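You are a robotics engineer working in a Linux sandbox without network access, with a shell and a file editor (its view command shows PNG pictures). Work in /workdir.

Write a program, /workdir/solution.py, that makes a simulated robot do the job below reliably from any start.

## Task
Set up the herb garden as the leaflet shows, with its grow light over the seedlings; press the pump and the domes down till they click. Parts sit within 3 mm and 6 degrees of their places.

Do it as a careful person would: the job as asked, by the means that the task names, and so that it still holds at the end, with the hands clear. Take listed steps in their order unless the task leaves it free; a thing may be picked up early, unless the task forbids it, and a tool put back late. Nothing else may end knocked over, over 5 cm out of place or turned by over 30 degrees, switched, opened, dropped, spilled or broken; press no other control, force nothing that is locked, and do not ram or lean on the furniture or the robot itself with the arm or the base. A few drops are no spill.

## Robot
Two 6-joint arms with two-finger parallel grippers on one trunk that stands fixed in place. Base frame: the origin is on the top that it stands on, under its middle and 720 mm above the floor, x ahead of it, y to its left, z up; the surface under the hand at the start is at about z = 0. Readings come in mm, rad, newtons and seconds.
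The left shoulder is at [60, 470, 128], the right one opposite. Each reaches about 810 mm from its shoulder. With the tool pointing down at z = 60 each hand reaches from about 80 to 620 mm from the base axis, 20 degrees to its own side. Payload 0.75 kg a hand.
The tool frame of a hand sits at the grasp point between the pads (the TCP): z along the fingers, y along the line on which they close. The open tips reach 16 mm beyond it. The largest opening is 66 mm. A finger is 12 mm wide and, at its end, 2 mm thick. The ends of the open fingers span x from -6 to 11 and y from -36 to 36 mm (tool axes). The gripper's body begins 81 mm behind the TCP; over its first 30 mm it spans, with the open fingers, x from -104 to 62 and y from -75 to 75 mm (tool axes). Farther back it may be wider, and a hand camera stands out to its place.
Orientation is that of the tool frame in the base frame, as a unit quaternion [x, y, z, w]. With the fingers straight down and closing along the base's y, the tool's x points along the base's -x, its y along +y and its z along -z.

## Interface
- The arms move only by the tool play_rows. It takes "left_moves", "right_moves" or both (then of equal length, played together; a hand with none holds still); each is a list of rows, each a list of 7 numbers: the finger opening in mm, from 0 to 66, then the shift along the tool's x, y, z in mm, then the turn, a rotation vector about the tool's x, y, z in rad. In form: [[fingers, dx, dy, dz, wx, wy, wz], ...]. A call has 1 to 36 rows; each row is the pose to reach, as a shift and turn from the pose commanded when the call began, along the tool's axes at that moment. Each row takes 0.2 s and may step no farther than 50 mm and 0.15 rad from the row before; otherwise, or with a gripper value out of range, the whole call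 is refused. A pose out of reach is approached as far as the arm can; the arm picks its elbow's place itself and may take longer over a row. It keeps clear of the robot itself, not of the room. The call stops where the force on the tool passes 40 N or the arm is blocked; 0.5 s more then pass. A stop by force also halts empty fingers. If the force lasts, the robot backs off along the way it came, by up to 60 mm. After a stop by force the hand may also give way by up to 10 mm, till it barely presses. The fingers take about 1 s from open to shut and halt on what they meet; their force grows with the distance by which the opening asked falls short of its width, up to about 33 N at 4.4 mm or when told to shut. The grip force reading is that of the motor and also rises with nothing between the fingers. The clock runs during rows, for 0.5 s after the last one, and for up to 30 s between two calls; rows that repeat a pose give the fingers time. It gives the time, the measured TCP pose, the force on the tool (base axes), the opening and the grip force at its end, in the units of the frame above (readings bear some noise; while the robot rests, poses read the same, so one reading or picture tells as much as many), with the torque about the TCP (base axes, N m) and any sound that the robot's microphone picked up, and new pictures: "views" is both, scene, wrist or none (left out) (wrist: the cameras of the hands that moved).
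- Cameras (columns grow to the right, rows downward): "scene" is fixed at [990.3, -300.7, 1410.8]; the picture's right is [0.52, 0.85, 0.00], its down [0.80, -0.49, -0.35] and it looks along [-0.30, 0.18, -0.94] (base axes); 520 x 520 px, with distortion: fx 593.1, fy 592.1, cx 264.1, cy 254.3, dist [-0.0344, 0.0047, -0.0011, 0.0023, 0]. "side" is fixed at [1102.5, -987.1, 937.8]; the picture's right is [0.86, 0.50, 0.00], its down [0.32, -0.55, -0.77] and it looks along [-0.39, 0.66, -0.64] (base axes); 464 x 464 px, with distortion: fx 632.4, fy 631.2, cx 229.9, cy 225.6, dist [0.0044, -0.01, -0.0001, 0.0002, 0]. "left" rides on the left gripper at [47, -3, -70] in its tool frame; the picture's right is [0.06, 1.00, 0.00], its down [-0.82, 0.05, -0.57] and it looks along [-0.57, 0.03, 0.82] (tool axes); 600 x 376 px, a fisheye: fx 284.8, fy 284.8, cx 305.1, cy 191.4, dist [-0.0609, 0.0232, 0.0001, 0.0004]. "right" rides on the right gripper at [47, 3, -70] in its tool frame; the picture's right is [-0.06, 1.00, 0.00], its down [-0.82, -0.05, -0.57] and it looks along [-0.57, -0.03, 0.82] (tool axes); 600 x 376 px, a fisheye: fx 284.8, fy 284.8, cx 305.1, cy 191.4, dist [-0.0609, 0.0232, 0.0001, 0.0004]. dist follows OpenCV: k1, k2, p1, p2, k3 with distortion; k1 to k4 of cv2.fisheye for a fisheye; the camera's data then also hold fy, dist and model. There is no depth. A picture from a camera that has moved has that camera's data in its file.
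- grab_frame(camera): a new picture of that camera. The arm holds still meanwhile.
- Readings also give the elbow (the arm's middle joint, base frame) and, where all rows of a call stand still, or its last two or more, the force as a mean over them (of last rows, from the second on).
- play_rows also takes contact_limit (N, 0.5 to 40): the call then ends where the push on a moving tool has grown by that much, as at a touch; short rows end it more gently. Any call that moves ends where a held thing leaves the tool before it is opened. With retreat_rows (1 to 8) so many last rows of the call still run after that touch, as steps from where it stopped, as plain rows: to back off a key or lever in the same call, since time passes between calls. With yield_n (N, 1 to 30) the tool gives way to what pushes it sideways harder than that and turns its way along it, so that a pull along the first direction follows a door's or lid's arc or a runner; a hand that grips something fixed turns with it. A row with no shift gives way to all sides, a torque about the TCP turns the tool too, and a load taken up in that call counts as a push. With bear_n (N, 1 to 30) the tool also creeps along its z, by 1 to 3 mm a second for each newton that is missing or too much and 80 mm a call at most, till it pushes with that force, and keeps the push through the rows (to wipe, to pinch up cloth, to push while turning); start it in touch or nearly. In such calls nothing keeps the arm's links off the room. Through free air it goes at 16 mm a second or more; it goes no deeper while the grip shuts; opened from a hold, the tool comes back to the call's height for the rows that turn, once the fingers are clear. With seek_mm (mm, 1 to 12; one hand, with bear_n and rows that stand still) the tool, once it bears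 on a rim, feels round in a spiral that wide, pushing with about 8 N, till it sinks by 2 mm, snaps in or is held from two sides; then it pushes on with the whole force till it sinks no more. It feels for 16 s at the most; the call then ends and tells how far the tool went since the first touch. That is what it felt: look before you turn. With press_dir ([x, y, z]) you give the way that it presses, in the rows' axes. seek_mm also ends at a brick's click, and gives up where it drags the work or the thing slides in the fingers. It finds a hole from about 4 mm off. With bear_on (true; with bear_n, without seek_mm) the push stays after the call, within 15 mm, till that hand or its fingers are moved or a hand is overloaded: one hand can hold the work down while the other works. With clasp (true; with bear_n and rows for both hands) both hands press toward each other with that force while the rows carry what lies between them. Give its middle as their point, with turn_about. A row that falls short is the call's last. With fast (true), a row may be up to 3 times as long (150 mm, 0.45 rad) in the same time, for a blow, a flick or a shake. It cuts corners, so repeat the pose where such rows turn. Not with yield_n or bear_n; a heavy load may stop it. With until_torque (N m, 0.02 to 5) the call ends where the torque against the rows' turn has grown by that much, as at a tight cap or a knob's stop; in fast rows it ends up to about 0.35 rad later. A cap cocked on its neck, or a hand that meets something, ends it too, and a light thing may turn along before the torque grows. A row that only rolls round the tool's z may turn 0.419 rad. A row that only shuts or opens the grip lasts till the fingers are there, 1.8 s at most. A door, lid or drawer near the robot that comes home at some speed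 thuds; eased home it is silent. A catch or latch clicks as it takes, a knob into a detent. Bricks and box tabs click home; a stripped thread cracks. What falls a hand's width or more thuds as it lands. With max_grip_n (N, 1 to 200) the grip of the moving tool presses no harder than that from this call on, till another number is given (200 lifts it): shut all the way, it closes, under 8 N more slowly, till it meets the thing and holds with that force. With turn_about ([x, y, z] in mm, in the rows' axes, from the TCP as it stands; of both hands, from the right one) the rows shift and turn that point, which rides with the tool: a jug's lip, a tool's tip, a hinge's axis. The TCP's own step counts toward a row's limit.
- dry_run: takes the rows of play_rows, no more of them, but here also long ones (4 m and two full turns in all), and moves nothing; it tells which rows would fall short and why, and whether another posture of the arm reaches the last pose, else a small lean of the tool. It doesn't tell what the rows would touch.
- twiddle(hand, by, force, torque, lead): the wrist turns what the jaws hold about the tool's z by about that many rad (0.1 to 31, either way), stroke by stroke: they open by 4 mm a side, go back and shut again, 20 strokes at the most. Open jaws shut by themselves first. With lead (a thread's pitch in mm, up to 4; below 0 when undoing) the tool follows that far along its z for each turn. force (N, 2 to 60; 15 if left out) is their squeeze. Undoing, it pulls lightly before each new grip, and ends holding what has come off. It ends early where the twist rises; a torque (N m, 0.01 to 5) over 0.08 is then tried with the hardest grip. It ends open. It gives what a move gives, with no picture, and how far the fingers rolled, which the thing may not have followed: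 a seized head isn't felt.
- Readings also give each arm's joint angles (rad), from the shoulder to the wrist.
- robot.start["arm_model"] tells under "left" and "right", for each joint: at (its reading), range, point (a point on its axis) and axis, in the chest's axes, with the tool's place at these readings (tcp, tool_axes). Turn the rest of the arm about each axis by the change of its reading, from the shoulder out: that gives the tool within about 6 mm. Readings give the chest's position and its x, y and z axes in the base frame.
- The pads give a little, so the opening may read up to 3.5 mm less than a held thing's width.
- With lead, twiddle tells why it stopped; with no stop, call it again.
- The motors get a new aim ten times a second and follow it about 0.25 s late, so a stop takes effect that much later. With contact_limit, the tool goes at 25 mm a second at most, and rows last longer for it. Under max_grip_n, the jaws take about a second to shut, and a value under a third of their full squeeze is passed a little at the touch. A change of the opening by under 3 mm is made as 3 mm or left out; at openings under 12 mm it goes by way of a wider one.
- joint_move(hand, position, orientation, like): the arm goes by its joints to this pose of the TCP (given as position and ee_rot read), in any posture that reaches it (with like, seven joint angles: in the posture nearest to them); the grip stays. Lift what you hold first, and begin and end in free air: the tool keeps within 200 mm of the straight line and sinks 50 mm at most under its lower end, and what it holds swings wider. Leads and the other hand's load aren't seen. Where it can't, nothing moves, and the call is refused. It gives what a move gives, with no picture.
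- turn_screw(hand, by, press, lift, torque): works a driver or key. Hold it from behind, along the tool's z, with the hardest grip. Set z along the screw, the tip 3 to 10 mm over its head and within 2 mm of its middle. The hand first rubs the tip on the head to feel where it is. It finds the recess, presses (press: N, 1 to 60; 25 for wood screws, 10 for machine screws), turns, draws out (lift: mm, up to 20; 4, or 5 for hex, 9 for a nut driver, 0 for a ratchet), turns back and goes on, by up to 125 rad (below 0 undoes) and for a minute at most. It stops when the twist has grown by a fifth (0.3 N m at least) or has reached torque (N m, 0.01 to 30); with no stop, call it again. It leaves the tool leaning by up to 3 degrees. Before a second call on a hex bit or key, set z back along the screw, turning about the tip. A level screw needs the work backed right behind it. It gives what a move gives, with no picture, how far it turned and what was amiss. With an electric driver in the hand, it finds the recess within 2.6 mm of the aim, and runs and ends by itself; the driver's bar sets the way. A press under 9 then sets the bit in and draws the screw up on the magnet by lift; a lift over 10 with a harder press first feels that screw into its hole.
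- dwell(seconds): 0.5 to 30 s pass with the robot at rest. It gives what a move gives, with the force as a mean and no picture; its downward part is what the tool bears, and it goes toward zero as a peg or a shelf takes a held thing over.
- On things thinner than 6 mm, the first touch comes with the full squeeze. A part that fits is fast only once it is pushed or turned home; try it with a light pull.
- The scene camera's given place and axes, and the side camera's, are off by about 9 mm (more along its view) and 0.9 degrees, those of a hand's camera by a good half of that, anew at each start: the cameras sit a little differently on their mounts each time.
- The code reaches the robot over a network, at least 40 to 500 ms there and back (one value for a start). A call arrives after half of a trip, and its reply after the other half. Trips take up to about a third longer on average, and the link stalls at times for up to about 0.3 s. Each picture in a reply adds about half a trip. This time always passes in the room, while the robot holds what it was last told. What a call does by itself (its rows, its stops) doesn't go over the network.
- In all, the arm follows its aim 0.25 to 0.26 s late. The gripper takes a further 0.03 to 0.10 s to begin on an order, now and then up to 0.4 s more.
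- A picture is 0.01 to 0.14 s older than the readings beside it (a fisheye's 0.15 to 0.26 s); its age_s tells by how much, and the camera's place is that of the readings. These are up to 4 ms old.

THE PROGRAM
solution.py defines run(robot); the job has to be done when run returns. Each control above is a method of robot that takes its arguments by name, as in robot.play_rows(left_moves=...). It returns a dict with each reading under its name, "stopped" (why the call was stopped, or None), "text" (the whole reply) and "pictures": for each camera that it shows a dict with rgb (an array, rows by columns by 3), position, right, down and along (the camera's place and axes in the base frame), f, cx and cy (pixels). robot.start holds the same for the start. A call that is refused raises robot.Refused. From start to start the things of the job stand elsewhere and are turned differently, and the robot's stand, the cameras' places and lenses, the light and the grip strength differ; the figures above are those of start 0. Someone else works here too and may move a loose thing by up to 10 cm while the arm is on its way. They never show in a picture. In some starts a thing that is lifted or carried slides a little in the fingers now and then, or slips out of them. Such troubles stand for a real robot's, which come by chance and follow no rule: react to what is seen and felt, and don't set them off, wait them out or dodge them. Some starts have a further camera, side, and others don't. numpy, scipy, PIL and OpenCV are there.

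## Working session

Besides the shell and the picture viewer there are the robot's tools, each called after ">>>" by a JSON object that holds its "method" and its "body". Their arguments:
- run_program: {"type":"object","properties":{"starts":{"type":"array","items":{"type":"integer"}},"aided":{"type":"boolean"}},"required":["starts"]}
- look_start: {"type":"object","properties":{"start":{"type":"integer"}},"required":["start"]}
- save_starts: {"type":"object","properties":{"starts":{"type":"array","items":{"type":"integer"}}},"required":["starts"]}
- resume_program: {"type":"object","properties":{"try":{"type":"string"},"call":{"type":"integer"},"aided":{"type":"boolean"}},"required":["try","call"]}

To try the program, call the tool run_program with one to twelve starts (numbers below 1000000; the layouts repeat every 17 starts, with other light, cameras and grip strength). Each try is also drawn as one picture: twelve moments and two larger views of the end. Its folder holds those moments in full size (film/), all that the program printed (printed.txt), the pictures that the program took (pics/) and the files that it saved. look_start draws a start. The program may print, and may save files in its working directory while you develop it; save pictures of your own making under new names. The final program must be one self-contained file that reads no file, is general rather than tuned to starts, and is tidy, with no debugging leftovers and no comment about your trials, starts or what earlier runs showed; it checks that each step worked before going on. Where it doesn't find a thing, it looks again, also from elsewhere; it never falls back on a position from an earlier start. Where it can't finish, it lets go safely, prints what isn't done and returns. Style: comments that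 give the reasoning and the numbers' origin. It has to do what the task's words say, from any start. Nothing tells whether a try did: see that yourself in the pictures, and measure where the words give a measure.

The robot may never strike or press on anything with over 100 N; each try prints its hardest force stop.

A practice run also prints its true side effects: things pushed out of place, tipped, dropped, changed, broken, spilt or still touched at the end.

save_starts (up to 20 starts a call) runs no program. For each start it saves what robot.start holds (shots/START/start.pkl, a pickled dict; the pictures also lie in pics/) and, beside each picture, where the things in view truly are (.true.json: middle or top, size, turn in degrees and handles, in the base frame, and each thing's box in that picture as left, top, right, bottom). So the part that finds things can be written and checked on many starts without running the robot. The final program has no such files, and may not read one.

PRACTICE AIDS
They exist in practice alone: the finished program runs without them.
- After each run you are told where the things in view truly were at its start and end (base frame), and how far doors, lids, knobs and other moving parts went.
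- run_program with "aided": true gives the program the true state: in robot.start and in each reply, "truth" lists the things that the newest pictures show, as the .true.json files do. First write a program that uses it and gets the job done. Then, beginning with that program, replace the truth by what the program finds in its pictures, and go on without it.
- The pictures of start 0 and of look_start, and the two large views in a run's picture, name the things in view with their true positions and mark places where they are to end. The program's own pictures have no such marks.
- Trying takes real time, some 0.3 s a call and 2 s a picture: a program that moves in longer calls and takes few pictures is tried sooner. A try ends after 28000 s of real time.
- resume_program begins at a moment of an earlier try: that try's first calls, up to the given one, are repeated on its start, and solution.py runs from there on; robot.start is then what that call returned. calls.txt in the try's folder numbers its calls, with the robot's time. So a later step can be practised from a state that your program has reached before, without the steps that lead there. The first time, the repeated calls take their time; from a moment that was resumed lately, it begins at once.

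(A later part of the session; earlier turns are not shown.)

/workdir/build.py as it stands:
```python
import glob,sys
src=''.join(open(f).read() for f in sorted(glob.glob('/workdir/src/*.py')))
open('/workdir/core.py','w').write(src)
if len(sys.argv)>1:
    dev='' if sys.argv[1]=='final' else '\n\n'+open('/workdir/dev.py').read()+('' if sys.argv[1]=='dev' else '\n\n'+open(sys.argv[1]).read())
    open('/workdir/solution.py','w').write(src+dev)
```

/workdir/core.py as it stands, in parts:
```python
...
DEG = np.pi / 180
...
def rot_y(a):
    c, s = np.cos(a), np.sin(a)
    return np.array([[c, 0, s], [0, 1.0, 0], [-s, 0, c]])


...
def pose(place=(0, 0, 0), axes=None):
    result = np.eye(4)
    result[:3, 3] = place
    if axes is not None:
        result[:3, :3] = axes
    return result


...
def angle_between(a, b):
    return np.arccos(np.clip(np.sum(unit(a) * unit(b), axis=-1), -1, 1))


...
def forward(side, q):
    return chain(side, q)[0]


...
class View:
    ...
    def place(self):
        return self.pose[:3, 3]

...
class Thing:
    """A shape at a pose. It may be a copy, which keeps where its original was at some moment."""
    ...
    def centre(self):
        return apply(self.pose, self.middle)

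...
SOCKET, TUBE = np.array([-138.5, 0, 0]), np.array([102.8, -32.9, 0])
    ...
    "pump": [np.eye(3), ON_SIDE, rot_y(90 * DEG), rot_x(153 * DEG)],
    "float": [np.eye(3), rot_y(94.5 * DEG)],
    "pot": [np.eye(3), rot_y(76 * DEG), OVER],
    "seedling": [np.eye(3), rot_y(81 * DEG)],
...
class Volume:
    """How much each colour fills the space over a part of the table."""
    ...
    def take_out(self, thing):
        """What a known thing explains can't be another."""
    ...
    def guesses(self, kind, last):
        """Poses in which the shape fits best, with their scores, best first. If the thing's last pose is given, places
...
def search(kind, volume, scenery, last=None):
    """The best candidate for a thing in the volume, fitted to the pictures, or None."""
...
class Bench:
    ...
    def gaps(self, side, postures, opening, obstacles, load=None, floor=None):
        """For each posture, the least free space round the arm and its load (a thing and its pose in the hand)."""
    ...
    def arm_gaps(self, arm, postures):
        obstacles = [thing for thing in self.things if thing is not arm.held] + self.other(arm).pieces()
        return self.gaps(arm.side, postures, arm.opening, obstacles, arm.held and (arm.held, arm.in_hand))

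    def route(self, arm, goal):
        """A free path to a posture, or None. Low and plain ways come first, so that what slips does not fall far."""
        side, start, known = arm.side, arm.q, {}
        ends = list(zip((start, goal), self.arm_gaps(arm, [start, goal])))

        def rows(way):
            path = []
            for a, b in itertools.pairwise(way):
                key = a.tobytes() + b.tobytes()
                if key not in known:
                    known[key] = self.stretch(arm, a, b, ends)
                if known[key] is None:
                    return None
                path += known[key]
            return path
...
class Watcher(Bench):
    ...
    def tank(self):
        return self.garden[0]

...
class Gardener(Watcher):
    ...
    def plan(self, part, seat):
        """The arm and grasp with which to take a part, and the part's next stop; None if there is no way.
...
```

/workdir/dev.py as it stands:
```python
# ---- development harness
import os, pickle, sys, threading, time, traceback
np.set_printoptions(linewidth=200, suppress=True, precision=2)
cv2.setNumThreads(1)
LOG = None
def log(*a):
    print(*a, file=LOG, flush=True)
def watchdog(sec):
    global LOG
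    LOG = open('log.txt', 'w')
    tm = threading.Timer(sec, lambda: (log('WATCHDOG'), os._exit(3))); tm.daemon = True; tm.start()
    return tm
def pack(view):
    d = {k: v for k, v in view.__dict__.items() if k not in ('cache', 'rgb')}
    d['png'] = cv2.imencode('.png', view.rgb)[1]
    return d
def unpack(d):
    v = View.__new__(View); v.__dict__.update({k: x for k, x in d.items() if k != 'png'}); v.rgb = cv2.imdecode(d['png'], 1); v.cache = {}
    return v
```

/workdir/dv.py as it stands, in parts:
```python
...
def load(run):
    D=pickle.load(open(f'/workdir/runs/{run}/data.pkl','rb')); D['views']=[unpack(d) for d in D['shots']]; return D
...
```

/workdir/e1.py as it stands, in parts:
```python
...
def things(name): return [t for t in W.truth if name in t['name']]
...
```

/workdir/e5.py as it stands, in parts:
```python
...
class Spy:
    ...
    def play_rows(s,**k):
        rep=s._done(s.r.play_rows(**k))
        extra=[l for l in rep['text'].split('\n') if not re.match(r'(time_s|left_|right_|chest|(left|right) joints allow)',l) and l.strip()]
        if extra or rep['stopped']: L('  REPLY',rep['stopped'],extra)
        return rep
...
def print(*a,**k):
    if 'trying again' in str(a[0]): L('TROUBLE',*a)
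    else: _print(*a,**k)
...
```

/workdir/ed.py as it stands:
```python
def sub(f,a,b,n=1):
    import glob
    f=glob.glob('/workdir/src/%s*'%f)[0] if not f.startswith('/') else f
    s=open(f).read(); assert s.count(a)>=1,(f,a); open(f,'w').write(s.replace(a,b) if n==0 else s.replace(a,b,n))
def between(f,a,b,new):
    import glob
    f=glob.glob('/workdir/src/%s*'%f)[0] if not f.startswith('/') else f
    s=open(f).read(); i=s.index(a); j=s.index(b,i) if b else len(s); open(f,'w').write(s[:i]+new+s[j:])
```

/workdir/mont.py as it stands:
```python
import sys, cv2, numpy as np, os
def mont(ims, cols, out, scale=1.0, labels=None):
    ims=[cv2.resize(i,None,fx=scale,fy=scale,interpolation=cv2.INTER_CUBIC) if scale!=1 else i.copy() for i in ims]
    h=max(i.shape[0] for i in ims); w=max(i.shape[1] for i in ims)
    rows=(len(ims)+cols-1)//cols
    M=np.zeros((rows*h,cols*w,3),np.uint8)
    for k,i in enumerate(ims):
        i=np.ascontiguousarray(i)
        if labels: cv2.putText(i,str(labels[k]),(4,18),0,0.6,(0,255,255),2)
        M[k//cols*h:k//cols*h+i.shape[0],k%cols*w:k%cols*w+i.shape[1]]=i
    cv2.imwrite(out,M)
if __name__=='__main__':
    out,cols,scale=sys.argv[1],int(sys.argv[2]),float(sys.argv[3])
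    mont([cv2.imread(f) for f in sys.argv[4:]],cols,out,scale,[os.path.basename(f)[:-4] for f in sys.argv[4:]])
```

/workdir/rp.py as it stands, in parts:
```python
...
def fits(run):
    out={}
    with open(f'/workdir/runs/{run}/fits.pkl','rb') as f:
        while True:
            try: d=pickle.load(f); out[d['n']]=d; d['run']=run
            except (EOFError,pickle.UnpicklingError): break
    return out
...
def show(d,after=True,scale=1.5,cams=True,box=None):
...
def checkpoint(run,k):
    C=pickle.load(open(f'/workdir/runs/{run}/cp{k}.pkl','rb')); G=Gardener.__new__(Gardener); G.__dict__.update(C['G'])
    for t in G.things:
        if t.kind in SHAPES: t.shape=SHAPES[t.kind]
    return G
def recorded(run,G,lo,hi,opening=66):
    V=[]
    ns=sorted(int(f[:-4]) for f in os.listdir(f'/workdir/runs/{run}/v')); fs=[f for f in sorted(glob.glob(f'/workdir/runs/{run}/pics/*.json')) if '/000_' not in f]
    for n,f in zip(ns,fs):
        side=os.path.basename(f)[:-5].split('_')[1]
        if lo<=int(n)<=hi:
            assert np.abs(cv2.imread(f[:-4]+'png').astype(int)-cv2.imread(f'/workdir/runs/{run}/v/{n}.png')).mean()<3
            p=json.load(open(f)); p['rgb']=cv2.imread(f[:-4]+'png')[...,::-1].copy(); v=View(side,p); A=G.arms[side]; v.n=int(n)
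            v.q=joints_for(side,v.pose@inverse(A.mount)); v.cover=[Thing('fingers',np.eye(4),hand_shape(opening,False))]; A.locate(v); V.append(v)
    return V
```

```bash
cd /workdir; awk '/######## step 6/,0' runs/016_start105/log.txt | grep -v "fit#\|=sight\|tap \|=reached\|=push\|=watch\|enter " | cut -c1-165 | head -100
```

```text
 488  944 ######## step 6 pot cpu 50
 488  944 =plan None
 488  944 nudge pot[373.5 212.8  25.9]
 506  999  find_again pot[335.9 226.8  25.4]
 515 1021   search pot [345. 223.  25.] 0.85 up 0.23
 515 1021 TROUBLE no way to take a pot; trying again
 515 1021 =plan [L [[-7.2  0.  48.9] ?] None]
 515 1021 lift L pot[345.  223.3  24.8] [[-7.2  0.  48.9] ?]
 535 1066  =grip opening 54.0 lean 47 camup -0.7 at [ 0.  0. 42.]
 537 1068 insert L [-68.   0.  40.]
 550 1092  =lower False [-0.2 -0.9  4. ]
 558 1107 =sits True off [ 0.7 -0.7 -0.2] tilt [-0.1 -0.1 -0. ] TRUE [ 1. -1.] z[40.0, 95.0] t0 [69. -1.] z[40.0, 95.0] t0 [-67.   1.] z[40.0, 95.0] t0
 558 1107 ######## step 7 seedling cpu 60
 558 1107 =plan [L [[-10.    0.   50.5] 38.20] None]
 558 1107 lift L seedling[634.4 333.8  20.4] [[-10.    0.   50.5] 38.20]
 571 1135  =grip opening 37.0 lean 9 camup -0.2 at [ 0.  0. 48.]
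 573 1137 insert L [-68.   0.  43.]
 575 1143    REPLY stopped in row 2 (left hand): the force on the tool passed its limit at 48 N (the readings are from after the stop); the commanded pose is now the
 576 1147    REPLY None ['stops so far: 1, the hardest at 48 N']
 576 1147  FORCED DROP wall <<run_path>.Thing object at 0x7f99ccb005d0>
 577 1149    REPLY None ['heard: thud', 'stops so far: 1, the hardest at 48 N']
 578 1154    REPLY None ['stops so far: 1, the hardest at 48 N']
 578 1154  !! insert Stopped('dev drop')
 578 1154 TROUBLE dev drop; trying again
 578 1154 recover seedling[411.5 136.9 130.6] [-68.   0.  43.] False
 579 1155    REPLY None ['stops so far: 1, the hardest at 48 N']
 580 1156    REPLY None ['stops so far: 1, the hardest at 48 N']
 580 1156  find_again seedling[413.7 137.7 131. ]
 581 1161     REPLY None ['stops so far: 1, the hardest at 48 N']
 583 1166     REPLY None ['stops so far: 1, the hardest at 48 N']
 585 1170     REPLY None ['stops so far: 1, the hardest at 48 N']
 587 1176     REPLY None ['stops so far: 1, the hardest at 48 N']
 588 1176   search seedling [371. 253.  21.] 0.85 up 0.16
 588 1176 =plan [L [[-10.    2.7  48.2] 38.20] None]
 588 1176 lift L seedling[371.3 253.3  21.2] [[-10.    2.7  48.2] 38.20]
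 589 1178     REPLY None ['stops so far: 1, the hardest at 48 N']
 590 1181     REPLY None ['stops so far: 1, the hardest at 48 N']
 592 1188     REPLY None ['stops so far: 1, the hardest at 48 N']
 594 1191     REPLY None ['stops so far: 1, the hardest at 48 N']
 596 1192     REPLY None ['stops so far: 1, the hardest at 48 N']
 597 1194     REPLY None ['stops so far: 1, the hardest at 48 N']
 598 1196     REPLY None ['stops so far: 1, the hardest at 48 N']
 599 1197     REPLY None ['stops so far: 1, the hardest at 48 N']
 600 1199     REPLY None ['stops so far: 1, the hardest at 48 N']
 601 1200     REPLY None ['stops so far: 1, the hardest at 48 N']
 601 1200  =grip opening 36.5 lean 13 camup -0.1 at [ 0. -0. 48.]
 602 1202    REPLY None ['stops so far: 1, the hardest at 48 N']
 603 1202 insert L [-68.   0.  43.]
 604 1207    REPLY None ['stops so far: 1, the hardest at 48 N']
 605 1210    REPLY None ['stops so far: 1, the hardest at 48 N']
 606 1216     REPLY None ['stops so far: 1, the hardest at 48 N']
 608 1216   !! sight Trouble('the tank has moved')
 608 1216  !! insert Trouble('the tank has moved')
 608 1216 TROUBLE the tank has moved; trying again
 608 1216 recover seedling[485.6  57.  169.5] [-68.   0.  43.] False
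 609 1218    REPLY None ['stops so far: 1, the hardest at 48 N']
 609 1218 insert L [-68.   0.  43.]
 610 1222    REPLY None ['stops so far: 1, the hardest at 48 N']
 611 1228    REPLY None ['stops so far: 1, the hardest at 48 N']
 613 1234    REPLY None ['stops so far: 1, the hardest at 48 N']
 615 1239    REPLY None ['stops so far: 1, the hardest at 48 N']
 616 1239  find_again tank[476.8 107.8  46.2]
 617 1244     REPLY None ['stops so far: 1, the hardest at 48 N']
 619 1247     REPLY None ['stops so far: 1, the hardest at 48 N']
 621 1252     REPLY None ['stops so far: 1, the hardest at 48 N']
 623 1258     REPLY None ['stops so far: 1, the hardest at 48 N']
 624 1262     REPLY None ['stops so far: 1, the hardest at 48 N']
 625 1262   search closed tank None
 626 1268     REPLY None ['stops so far: 1, the hardest at 48 N']
 627 1272     REPLY None ['stops so far: 1, the hardest at 48 N']
 629 1276     REPLY None ['stops so far: 1, the hardest at 48 N']
 630 1280     REPLY None ['stops so far: 1, the hardest at 48 N']
 632 1282     REPLY None ['stops so far: 1, the hardest at 48 N']
 634 1287     REPLY None ['stops so far: 1, the hardest at 48 N']
 635 1287   search closed tank None
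 636 1294     REPLY None ['stops so far: 1, the hardest at 48 N']
 638 1296     REPLY None ['stops so far: 1, the hardest at 48 N']
 640 1300     REPLY None ['stops so far: 1, the hardest at 48 N']
 642 1302     REPLY None ['stops so far: 1, the hardest at 48 N']
 644 1307     REPLY None ['stops so far: 1, the hardest at 48 N']
 645 1311     REPLY None ['stops so far: 1, the hardest at 48 N']
 647 1315     REPLY None ['stops so far: 1, the hardest at 48 N']
 648 1319     REPLY None ['stops so far: 1, the hardest at 48 N']
 650 1322     REPLY None ['stops so far: 1, the hardest at 48 N']
 652 1327     REPLY None ['stops so far: 1, the hardest at 48 N']
 654 1330     REPLY None ['stops so far: 1, the hardest at 48 N']
 656 1333     REPLY None ['stops so far: 1, the hardest at 48 N']
 658 1338     REPLY None ['stops so far: 1, the hardest at 48 N']
 660 1342     REPLY None ['stops so far: 1, the hardest at 48 N']
 661 1346     REPLY None ['stops so far: 1, the hardest at 48 N']
 663 1349     REPLY None ['stops so far: 1, the hardest at 48 N']
 665 1353     REPLY None ['stops so far: 1, the hardest at 48 N']
 666 1357     REPLY None ['stops so far: 1, the hardest at 48 N']
 668 1363     REPLY None ['stops so far: 1, the hardest at 48 N']
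 670 1366     REPLY None ['stops so far: 1, the hardest at 48 N']
 670 1366   search closed tank [392.  20.  41.] 0.95 up 1.00
 670 1366  !! insert Trouble('the tank was not where it had been')
 670 1366 TROUBLE the tank was not where it had been; trying again
 670 1366 recover seedling[536.8 170.9 139.2] [-68.   0.  43.] True
 671 1368    REPLY None ['stops so far: 1, the hardest at 48 N']
```

```bash
cd /workdir && cat > /tmp/t8.py <<'E'
from rp import *
def moves(run):
    M=[]
    with open(f'/workdir/runs/{run}/moves.pkl','rb') as f:
        while True:
            try: M.append(pickle.load(f))
            except EOFError: return M
if __name__=='__main__':
    G=checkpoint('016_start105',7); A=G.arms['left']
    for m in moves('016_start105'):
        if 571<=m[0]<=582:
            a,b,c=[forward(m[1],q+A.errors[:6]) for q in (m[5],m[7],m[8])]
            print(m[:5],a[:3,3].round(),b[:3,3].round(),c[:3,3].round(),b[:3,2].round(2),b[:3,0].round(2),'gap',G.gaps('left',[m[5]+A.errors[:6],m[7]+A.errors[:6]],37,[t for t in G.things if t.kind!='seedling']).round(1))
    for k in (7,8,9,10,11,12):
        G=checkpoint('016_start105',k); print(k,G.tank.centre.round())
E
./py /tmp/t8.py; awk '$1>=670' runs/016_start105/log.txt | grep -v "fit#\|=sight\|tap \|=reached\|=push\|=watch\|enter \|stops so far: 1, the hardest at 48 N'\]$" | cut -c1-150 | head -70
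```

```text
(572, 'left', 'seedling', True, 3) [646. 333.  32.] [646. 333.  57.] [646. 334.  55.] [ 0.16  0.01 -0.99] [-0.99  0.01 -0.16] gap [ 3.1 25. ]
(576, 'left', 'seedling', True, 17) [516. 257.  96.] [384. 125. 118.] [403. 136. 143.] [ 0.99  0.14 -0.03] [-0.03 -0.02 -1.  ] gap [ -7.1 -36.4]
(581, 'left', None, True, 20) [405. 136. 143.] [419. 141. 190.] [419. 137. 180.] [-0.05 -0.21 -0.98] [-0.23 -0.95  0.21] gap [-6.9 25. ]
7 [478. 109.  46.]
8 [393.  17.  47.]
9 [393.  18.  47.]
10 [393.  17.  47.]
11 [394.  16.  47.]
12 [394.  16.  47.]
 670 1366   search closed tank [392.  20.  41.] 0.95 up 1.00
 670 1366  !! insert Trouble('the tank was not where it had been')
 670 1366 TROUBLE the tank was not where it had been; trying again
 670 1366 recover seedling[536.8 170.9 139.2] [-68.   0.  43.] True
 671 1368  set_down L
 682 1389   =lower True [ 1.5 -0.9  1.4]
 685 1393 =plan [L [[-8.   2.1 54.1] 38.20] None]
 685 1393 lift L seedling[372.9 253.1   9.3] [[-8.   2.1 54.1] 38.20]
 705 1438  =grip opening 37.0 lean 19 camup 0.2 at [ 0.  0. 48.]
 707 1440 insert L [-68.   0.  43.]
 721 1467  =lower True [ 0.7 -0.6 -0.6]
 729 1484 =sits True off [0.4 0.2 1.7] tilt [ 0.3 -0.1 -0. ] TRUE [-68.   2.] z[44.0, 119.0] t0
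 729 1484 ######## step 8 seedling cpu 75
 729 1484 =plan [L [[ 1.1 -0.3 58.2] 38.20] None]
 729 1484 lift L seedling[588.5 401.2  45.7] [[ 1.1 -0.3 58.2] 38.20]
 734 1496   find_again light[448.5 415.2  16. ]
 742 1511    search light None
 742 1511    search light None
 752 1538    search light [425. 402.  15.] 0.56 up -0.01
 760 1553  =grip opening 36.7 lean 8 camup -0.1 at [-0. -0. 48.]
 762 1555 insert L [ 0.  0. 43.]
 777 1578  =lower True [ 1.4 -0.9 -1.1]
 785 1595 =sits True off [ 1.6 -0.2  1.2] tilt [-0.1  0.8 -0.1] TRUE [-68.   1.] z[44.0, 119.0] t0 [-3.  0.] z[44.0, 119.0] t0
 785 1595 ######## step 9 seedling cpu 83
 785 1595 =plan [L [[ 0.6 -2.4 58. ] 38.20] None]
 785 1595 lift L seedling[534.8 436.9  45. ] [[ 0.6 -2.4 58. ] 38.20]
 799 1625  =grip opening 36.7 lean 0 camup -0.0 at [ 0.  0. 48.]
 801 1626 insert L [68.  0. 43.]
 813 1649  =lower True [-0.8 -0.1  3. ]
 821 1664 =sits True off [-0.4 -0.1  0.7] tilt [ 0.1 -0.3 -0.1] TRUE [-68.   1.] z[44.0, 119.0] t0 [69. -0.] z[44.0, 119.0] t0 [-3.  0.] z[44.0, 119.0
 821 1664 ######## step 10 dome cpu 88
 821 1664 =plan [L [[ 7.4 -2.  65.3] 13.60] None]
 821 1664 lift L dome[453.1 368.4  37.7] [[ 7.4 -2.  65.3] 13.60]
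 834 1690  =grip opening 12.2 lean 28 camup 0.5 at [ 0. -0. 58.]
 836 1692 insert L [-68.   0.  83.]
 858 1726    =lower True [ 0.7 -1.1  3.9]
 863 1733   =press_home True h -1.3
 871 1748 =sits True off [ 2.3  0.1 -0.9] tilt [-0.6  0.2  0. ] TRUE [-67.   4.] z[83.0, 144.0] t0
 871 1748 ######## step 11 dome cpu 92
 871 1748 =plan [L [[-0.4  0.  68.3] 13.60] None]
 871 1748 lift L dome[409.3 443.5  37.2] [[-0.4  0.  68.3] 13.60]
 884 1776  =grip opening 12.2 lean 16 camup -0.3 at [-0.  0. 58.]
 886 1778 insert L [ 0.  0. 83.]
 887 1784  FORCED DROP wall <<run_path>.Thing object at 0x7f99ccb01d30>
 889 1788  !! insert Stopped('dev drop')
 889 1788 TROUBLE dev drop; trying again
 889 1788 recover dome[326.  -46.1 102.7] [ 0.  0. 83.] False
 891 1790  find_again dome[326.4 -46.4 102.8]
 900 1815   search dome [277.  -9.  40.] 0.40 up 0.98
 900 1815 =plan [L [[-2.6 -4.6 67. ] 13.60] None]
 900 1815 lift L dome[277.4  -8.7  40.4] [[-2.6 -4.6 67. ] 13.60]
 918 1852  =grip opening 8.6 lean 20 camup 0.2 at [-0. -0. 58.]
 920 1854  !! lift Trouble('the dome has slipped out')
 920 1854 TROUBLE the dome has slipped out; trying again
 920 1854 recover dome[269.2  -9.1  54.1] [ 0.  0. 83.] False
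 922 1856  find_again dome[268.2  -9.9  54.4]
 931 1877   search dome [324. -69.  26.] 0.53 up -0.30
 931 1877 =plan [R [[-8.   2.1 15.9] 53.00] [[ 334.1 -126.    31.4] None]]
 931 1877 lift R dome[323.5 -69.4  25.6] [[-8.   2.1 15.9] 53.00]
 936 1891   !! grip Trouble('the dome lies otherwise than it seemed')
 936 1891  !! lift Trouble('the dome lies otherwise than it seemed')
 936 1891 TROUBLE the dome lies otherwise than it seemed; trying again
 936 1891 recover dome[326.5 -67.6  23.6] [ 0.  0. 83.] False
 936 1891 =plan [R [[-9.6  2.6 19.2] 53.00] [[ 334.1 -126.    31.4] None]]
 936 1891 lift R dome[326.5 -67.6  23.6] [[-9.6  2.6 19.2] 53.00]
 951 1926   !! grip Trouble('the fingers missed the dome')
 951 1926  !! lift Trouble('the fingers missed the dome')
 951 1926 TROUBLE the fingers missed the dome; trying again
 951 1926 recover dome[325.5 -67.6  23.5] [ 0.  0. 83.] False
 951 1926 =plan [R [[-8.   2.1 15.9] 53.00] [[ 334.1 -126.    31.4] None]]
```

```bash
cd /workdir && python3 - <<'E'
from ed import *
sub('70','''        ends = list(zip((start, goal), self.arm_gaps(arm, [start, goal])))
''','''        ends = list(zip((start, goal), self.arm_gaps(arm, [start, goal])))
        if ends[1][1] < -2.5:       # more than an error of measurement
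            return None
''')
sub('/workdir/e5.py',"and l.strip()]","and l.strip() and 'stops so far' not in l]")
sub('/workdir/e6.py',"and l.strip()]","and l.strip() and 'stops so far' not in l]")
E
ls runs/016_start105/v | sort -n | awk -F. '$1>890 && $1<937' | tr '\n' ' '; grep -A14 "FORCED" runs/016_start108/log.txt | head -16 | cut -c1-170;  grep -A12 "FORCED" runs/016_start113/log.txt | head -13 | cut -c1-150; ls runs/016_start113/v | sort -n | awk -F. '$1>100 && $1<135' | tr '\n' ' '; python3 mont.py view/a.png 3 0.8 $(ls runs/016_start105/v/* | sort -t/ -k4 -n | awk -F'[/.]' '$4>890 && $4<912' | head -6)
```

```text
894.png 896.png 898.png 900.png 904.png 906.png 908.png 910.png 920.png 925.png 927.png 929.png 931.png 934.png 936.png  122  259  FORCED DROP seat <<run_path>.Thing object at 0x7f9711f06620>
 125  266  !! insert Stopped('dev drop')
 125  266 TROUBLE dev drop; trying again
 125  266 recover float[561.  100.7  89.1] [102.8 -32.9   6. ] False
 131  276  fit#15 [129, 131] tank 0.74[0.8 0.8] d[ 0.1 -0.2 -0.2] r[-0.  -0.1  0.1] | float 0.49[0.8 0.2] d[-3.9 -2.4  0.9] r[-0.4 -3.8  0.2]
 135  287  fit#16 [129, 131, 133, 135] tank 0.75[0.8 0.8 0.8 0.8] d[-0.4  0.1 -0.2] r[-0.   0.  -0.1] | float 0.37[0.8 0.2 0.2 0.4] d[-1.7 -2.4  0.7] r[ 1.8 -1.2  0.1]
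 135  287  find_again float[555.   94.1  58. ]
 144  309   search float None
 144  309   search float None
 154  340   search float None
 154  340   search float None
 219  478   search float None
 219  478   search float None
 219  478   !! find_again Lost("can't find the float again")
 219  478  !! recover Lost("can't find the float again")
--
 116  270  FORCED DROP top <<run_path>.Thing object at 0x7fd697aa6360>
 118  275  !! insert Stopped('dev drop')
 118  275 TROUBLE dev drop; trying again
 118  275 recover float[518.4 143.2 147. ] [102.8 -32.9   6. ] False
 124  285  fit#9 [122, 124] tank 0.76[0.9 0.8] d[0.1 0.5 0. ] r[-0.  -0.1  0.1] | float 0.00[0.1 0.1] d[-0.3  0.8  0. ] r[0.2 0.1 0.1]
 128  296  fit#10 [122, 124, 126, 128] tank 0.79[0.8 0.8 0.9 0.8] d[ 0.   0.2 -0. ] r[-0.1 -0.1  0. ] | float 0.02[0.1 0.1 0.2 0.1] d[-1.3  2.   0.1] 
 128  296  find_again float[516.7 146.4  59.2]
 136  312   search float None
 136  312   search float None
 146  342   search float None
 146  342   search float None
 210  476   search float None
 210  476   search float None
102.png 105.png 107.png 109.png 115.png 122.png 124.png 126.png 128.png 130.png 132.png 134.png 
```

View /workdir/view/a.png

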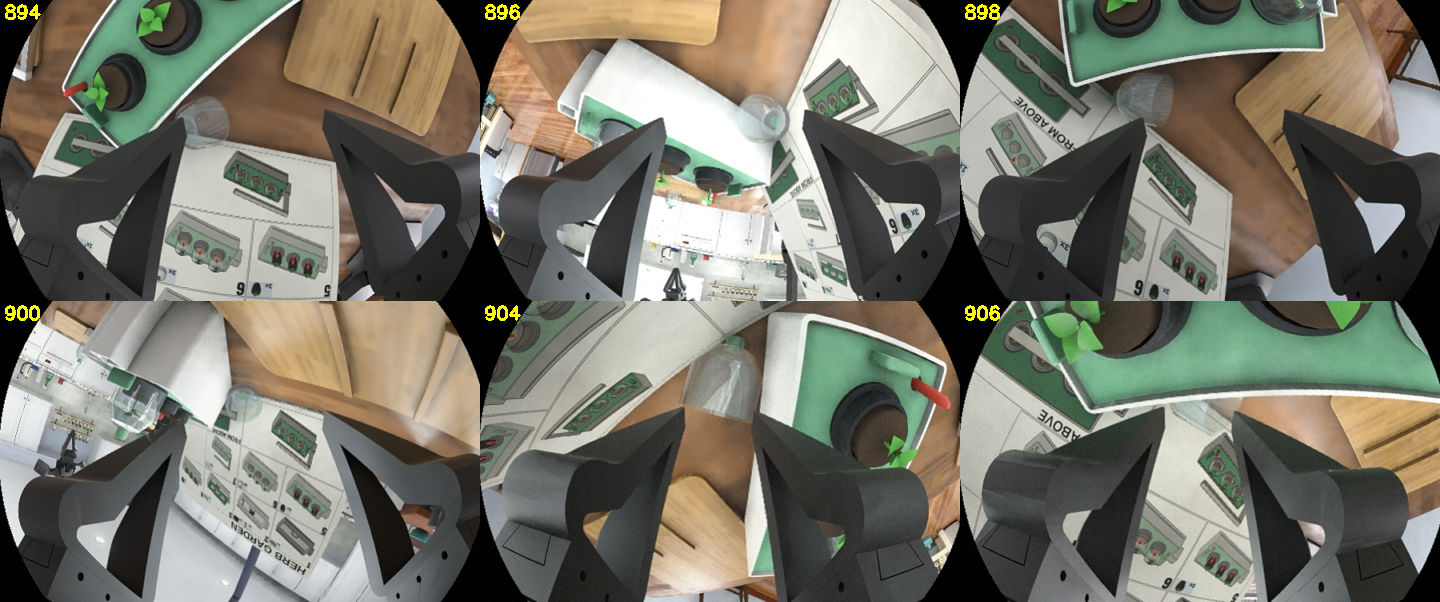

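```bash
cd /workdir && cat > /tmp/t9.py <<'E'
from rp import *
from mont import mont
A=fits('016_start108'); B=fits('016_start113')
for d in (A[16],B[10]):
    print([(t['centre'],t['foot_top_z'],t['tilt']) for t in d['truth'] if 'float' in t['name'] or 'tank' in t['name']])
mont(show(A[16],scale=.8)[:4]+show(B[10],scale=.8)[:2],3,'/workdir/view/a.png')
E
./py /tmp/t9.py
```

```text
[([497.0, -10.0, 43.0], [0.0, 85.0], 0), ([543.0, 84.0, 66.0], [12.0, 121.0], 23)]
[([500.0, 18.0, 43.0], [0.0, 85.0], 0), ([483.0, 137.0, 53.0], [15.0, 91.0], 61)]
```

View /workdir/view/a.png

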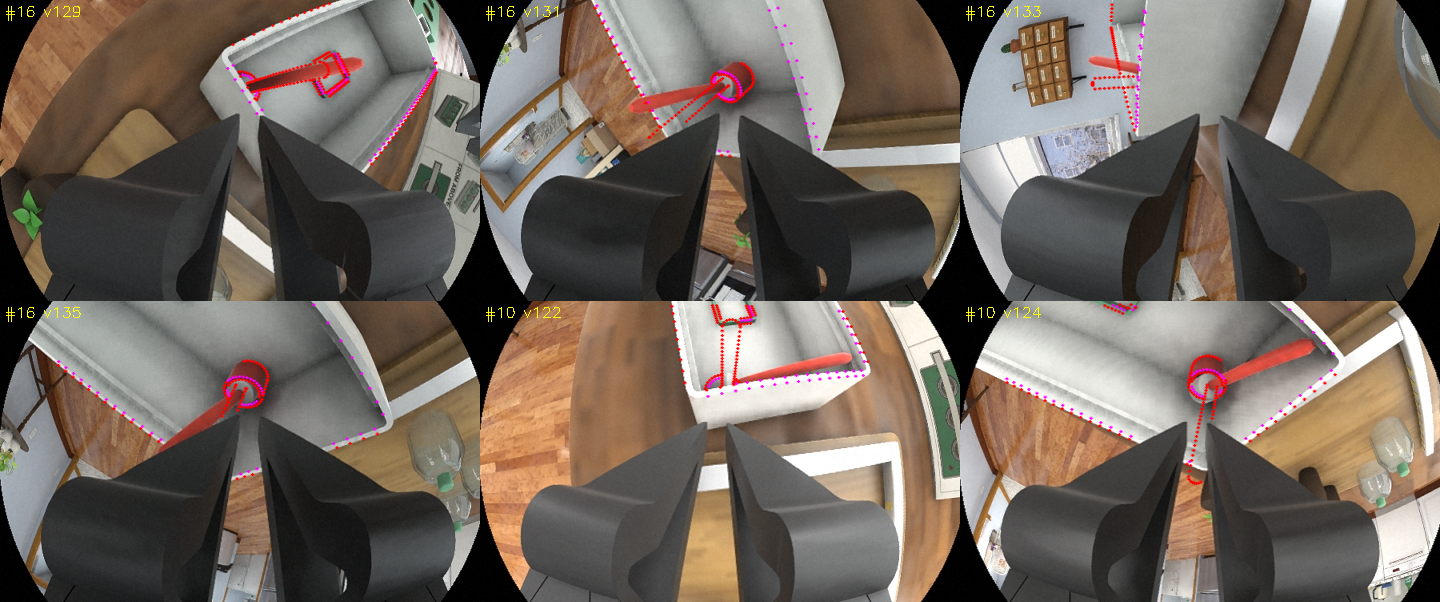

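```bash
cd /workdir && python3 - <<'E'
from ed import *
sub('55','''    "float": [np.eye(3), rot_y(94.5 * DEG)],
''','''    "float": [rot_y(lean * DEG) for lean in (0, 94.5, 22, 42, 62)],      # in the tank, it can lean on a wall
''')
E
python3 build.py && cat > /tmp/t10.py <<'E'
from rp import *
for run,lo,hi,mid in (('016_start108',136,144,154),('016_start113',129,136,146)):
    G=checkpoint(run,2); F=fits(run)
    fl=Thing('float',G.tank.pose@pose(TUBE+6*Z))
    for h in (hi,mid):
        V=recorded(run,G,lo,h,8); place=np.r_[fl.centre[:2],20]; reach=180
        vol=Volume(V,place[:2]-reach,place[:2]+reach,G.table+4)
        for o in G.scenery: vol.take_out(o)
        gs=vol.guesses('float',fl.pose); print(len(V),[(round(s,2),round(angle_between(p[:3,2],Z)/DEG)) for s,p in gs[:6]])
        t=search('float',vol,G.scenery,fl.pose)
        print(run,t and (t.centre.round(),angle_between(t.pose[:3,2],Z)/DEG,t.support))
        if t:
            G.things.append(t); G.tried=[]; p=G.plan(t,pose(TUBE+6*Z)); print('plan',p and (p[0].side,p[2] is None)); G.things.remove(t); break
E
./py /tmp/t10.py; grep -h "FORCED\|search\|nudge\|TROUBLE\|####" runs/016_start110/log.txt | grep -v "dev drop" | cut -c1-110 | sed -n '4,40p'
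```

```text
  68  176  search light [467. 388.  17.] 0.79 up 0.01
  68  176  search pot [ 493. -216.   37.] 0.83 up 1.00
  68  176  search pot [ 571. -429.   26.] 0.86 up 0.24
  68  176  search pot [555. -56.  26.] 0.84 up 0.23
  68  176  search pump [ 492. -302.   25.] 0.89 up 1.00
  68  176  search float [ 575. -192.   63.] 0.87 up 1.00
  68  176  search dome [473. 341.  39.] 0.65 up 1.00
  68  176  search dome [473. 488.  39.] 0.60 up 1.00
  68  176  search dome [427. 415.  39.] 0.62 up 1.00
  68  176  search seedling [655. 354.  22.] 0.81 up 0.12
  68  176  search seedling [662. 433.  23.] 0.84 up 0.15
  68  176  search seedling [648. 247.  22.] 0.81 up 0.15
  68  176 ######## step 1 float cpu 17
 138  345 ######## step 2 pump cpu 22
 208  494 ######## step 3 deck cpu 29
 292  670 ######## step 4 pot cpu 36
 355  820 ######## step 5 pot cpu 46
 398  918 ######## step 6 pot cpu 50
 414  960  FORCED DROP wall <<run_path>.Thing object at 0x7f1710efee60>
 427  994   search pot [389.  31.  29.] 0.83 up 1.00
 462 1069 ######## step 7 seedling cpu 55
 506 1172  FORCED DROP wall <<run_path>.Thing object at 0x7f1710efc050>
 520 1210   search seedling [393.  44.  39.] 0.86 up 1.00
 564 1322 ######## step 8 seedling cpu 65
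 612 1429  FORCED DROP wall <<run_path>.Thing object at 0x7f1710efc520>
 626 1470   search seedling [323.  84.  21.] 0.84 up 0.17
 665 1554 ######## step 9 seedling cpu 77
 705 1650 ######## step 10 dome cpu 81
 721 1691  FORCED DROP wall <<run_path>.Thing object at 0x7f1710efde90>
 734 1722   search dome [404. -70.  26.] 0.74 up -0.53
 797 1852 ######## step 11 dome cpu 90
 875 2006 ######## step 12 dome cpu 98Traceback (most recent call last):
  File "/tmp/t10.py", line 6, in <module>
    V=recorded(run,G,lo,h,8); place=np.r_[fl.centre[:2],20]; reach=180
  File "/workdir/rp.py", line 46, in recorded
    assert np.abs(cv2.imread(f[:-4]+'png').astype(int)-cv2.imread(f'/workdir/runs/{run}/v/{n}.png')).mean()<3
           ^^^^^^^^^^^^^^^^^^^^^^^^^^^^^^^^^^^^^^^^^^^^^^^^^^^^^^^^^^^^^^^^^^^^^^^^^^^^^^^^^^^^^^^^^^^^^^^^^^
AssertionError
```

```bash
cd /workdir && ls runs/016_start108/pics | wc -l; ls runs/016_start108/v | wc -l; ls runs/016_start108/pics | sed -n '1,14p' | tr '\n' ' '; ls runs/016_start108/pics | tail -4 | tr '\n' ' '; ls runs/016_start108/v | sort -n | head -5 | tr '\n' ' '; grep -n "find_again\|^.*=sits" runs/016_start110/log.txt | cut -c1-60 | tr '\n' ';' | cut -c1-700; grep "light" runs/016_start110/log.txt | cut -c1-150 | tail -3
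```

```text
604
298
000_left.json 000_left.png 000_right.json 000_right.png 000_scene.json 000_scene.png 000_side.json 000_side.png 005_left.json 005_left.png 008_left.json 008_left.png 010_left.json 010_left.png 990_right.json 990_right.png 999_left.json 999_left.png 4.png 6.png 8.png 10.png 12.png 55: 138  345 =sits True off [-1.2  0.7 -2.5] tilt [ 0.6  0.3;99: 208  494 =sits True off [ 0.1 -0.1 -0.2] tilt [-0.  -0.3;160: 292  670 =sits True off [-1.3 -0.9  0.3] tilt [-0.  -0.;189: 355  820 =sits True off [-1.7 -0.6 -0.3] tilt [ 0.2 -0.;210: 398  918 =sits True off [-0.  -0.7 -0.2] tilt [ 0.5 -0.;223: 418  972  find_again pot[386.3  41.6  98.9];243: 462 1069 =sits True off [ 0.3 -0.3 -0.3] tilt [-0.4  0.;265: 510 1183  find_again seedling[394.2  43.2  81. ];285: 564 1322 =sits True off [-0.2  0.7  0.9] tilt [-0.3 -0.;307: 616 1439  find_again seedling[395.  100.7  76.9];327: 665 1554 =sits True off [0.5 0.6 1.4] tilt [-0.3 -0.3 -;348: 705 1650 =sits True off [0.5 1.6 1.6] tilt [-1.   
  68  176  search light [467. 388.  17.] 0.79 up 0.01
    self.install("light", pose(SOCKET + LEVEL["light"] * Z))
```

```bash
cd /workdir && python3 - <<'E'
from ed import *
sub('/workdir/rp.py',"sorted(glob.glob(f'/workdir/runs/{run}/pics/*.json'))","sorted(glob.glob(f'/workdir/runs/{run}/pics/*.json'),key=lambda f:int(os.path.basename(f).split('_')[0]))")
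E
./py /tmp/t10.py
```

```text
4 [(0.39, 94), (0.39, 94), (0.37, 94), (0.36, 94), (0.36, 42), (0.36, 94)]
016_start108 None
8 [(0.36, 94), (0.34, 94), (0.34, 94), (0.34, 94), (0.33, 94), (0.33, 94)]
016_start108 None
4 [(0.25, 94), (0.25, 94), (0.24, 62), (0.24, 94), (0.23, 94), (0.23, 22)]
016_start113 None
8 [(0.24, 94), (0.24, 94), (0.24, 94), (0.24, 94), (0.23, 94), (0.23, 94)]
016_start113 None
```

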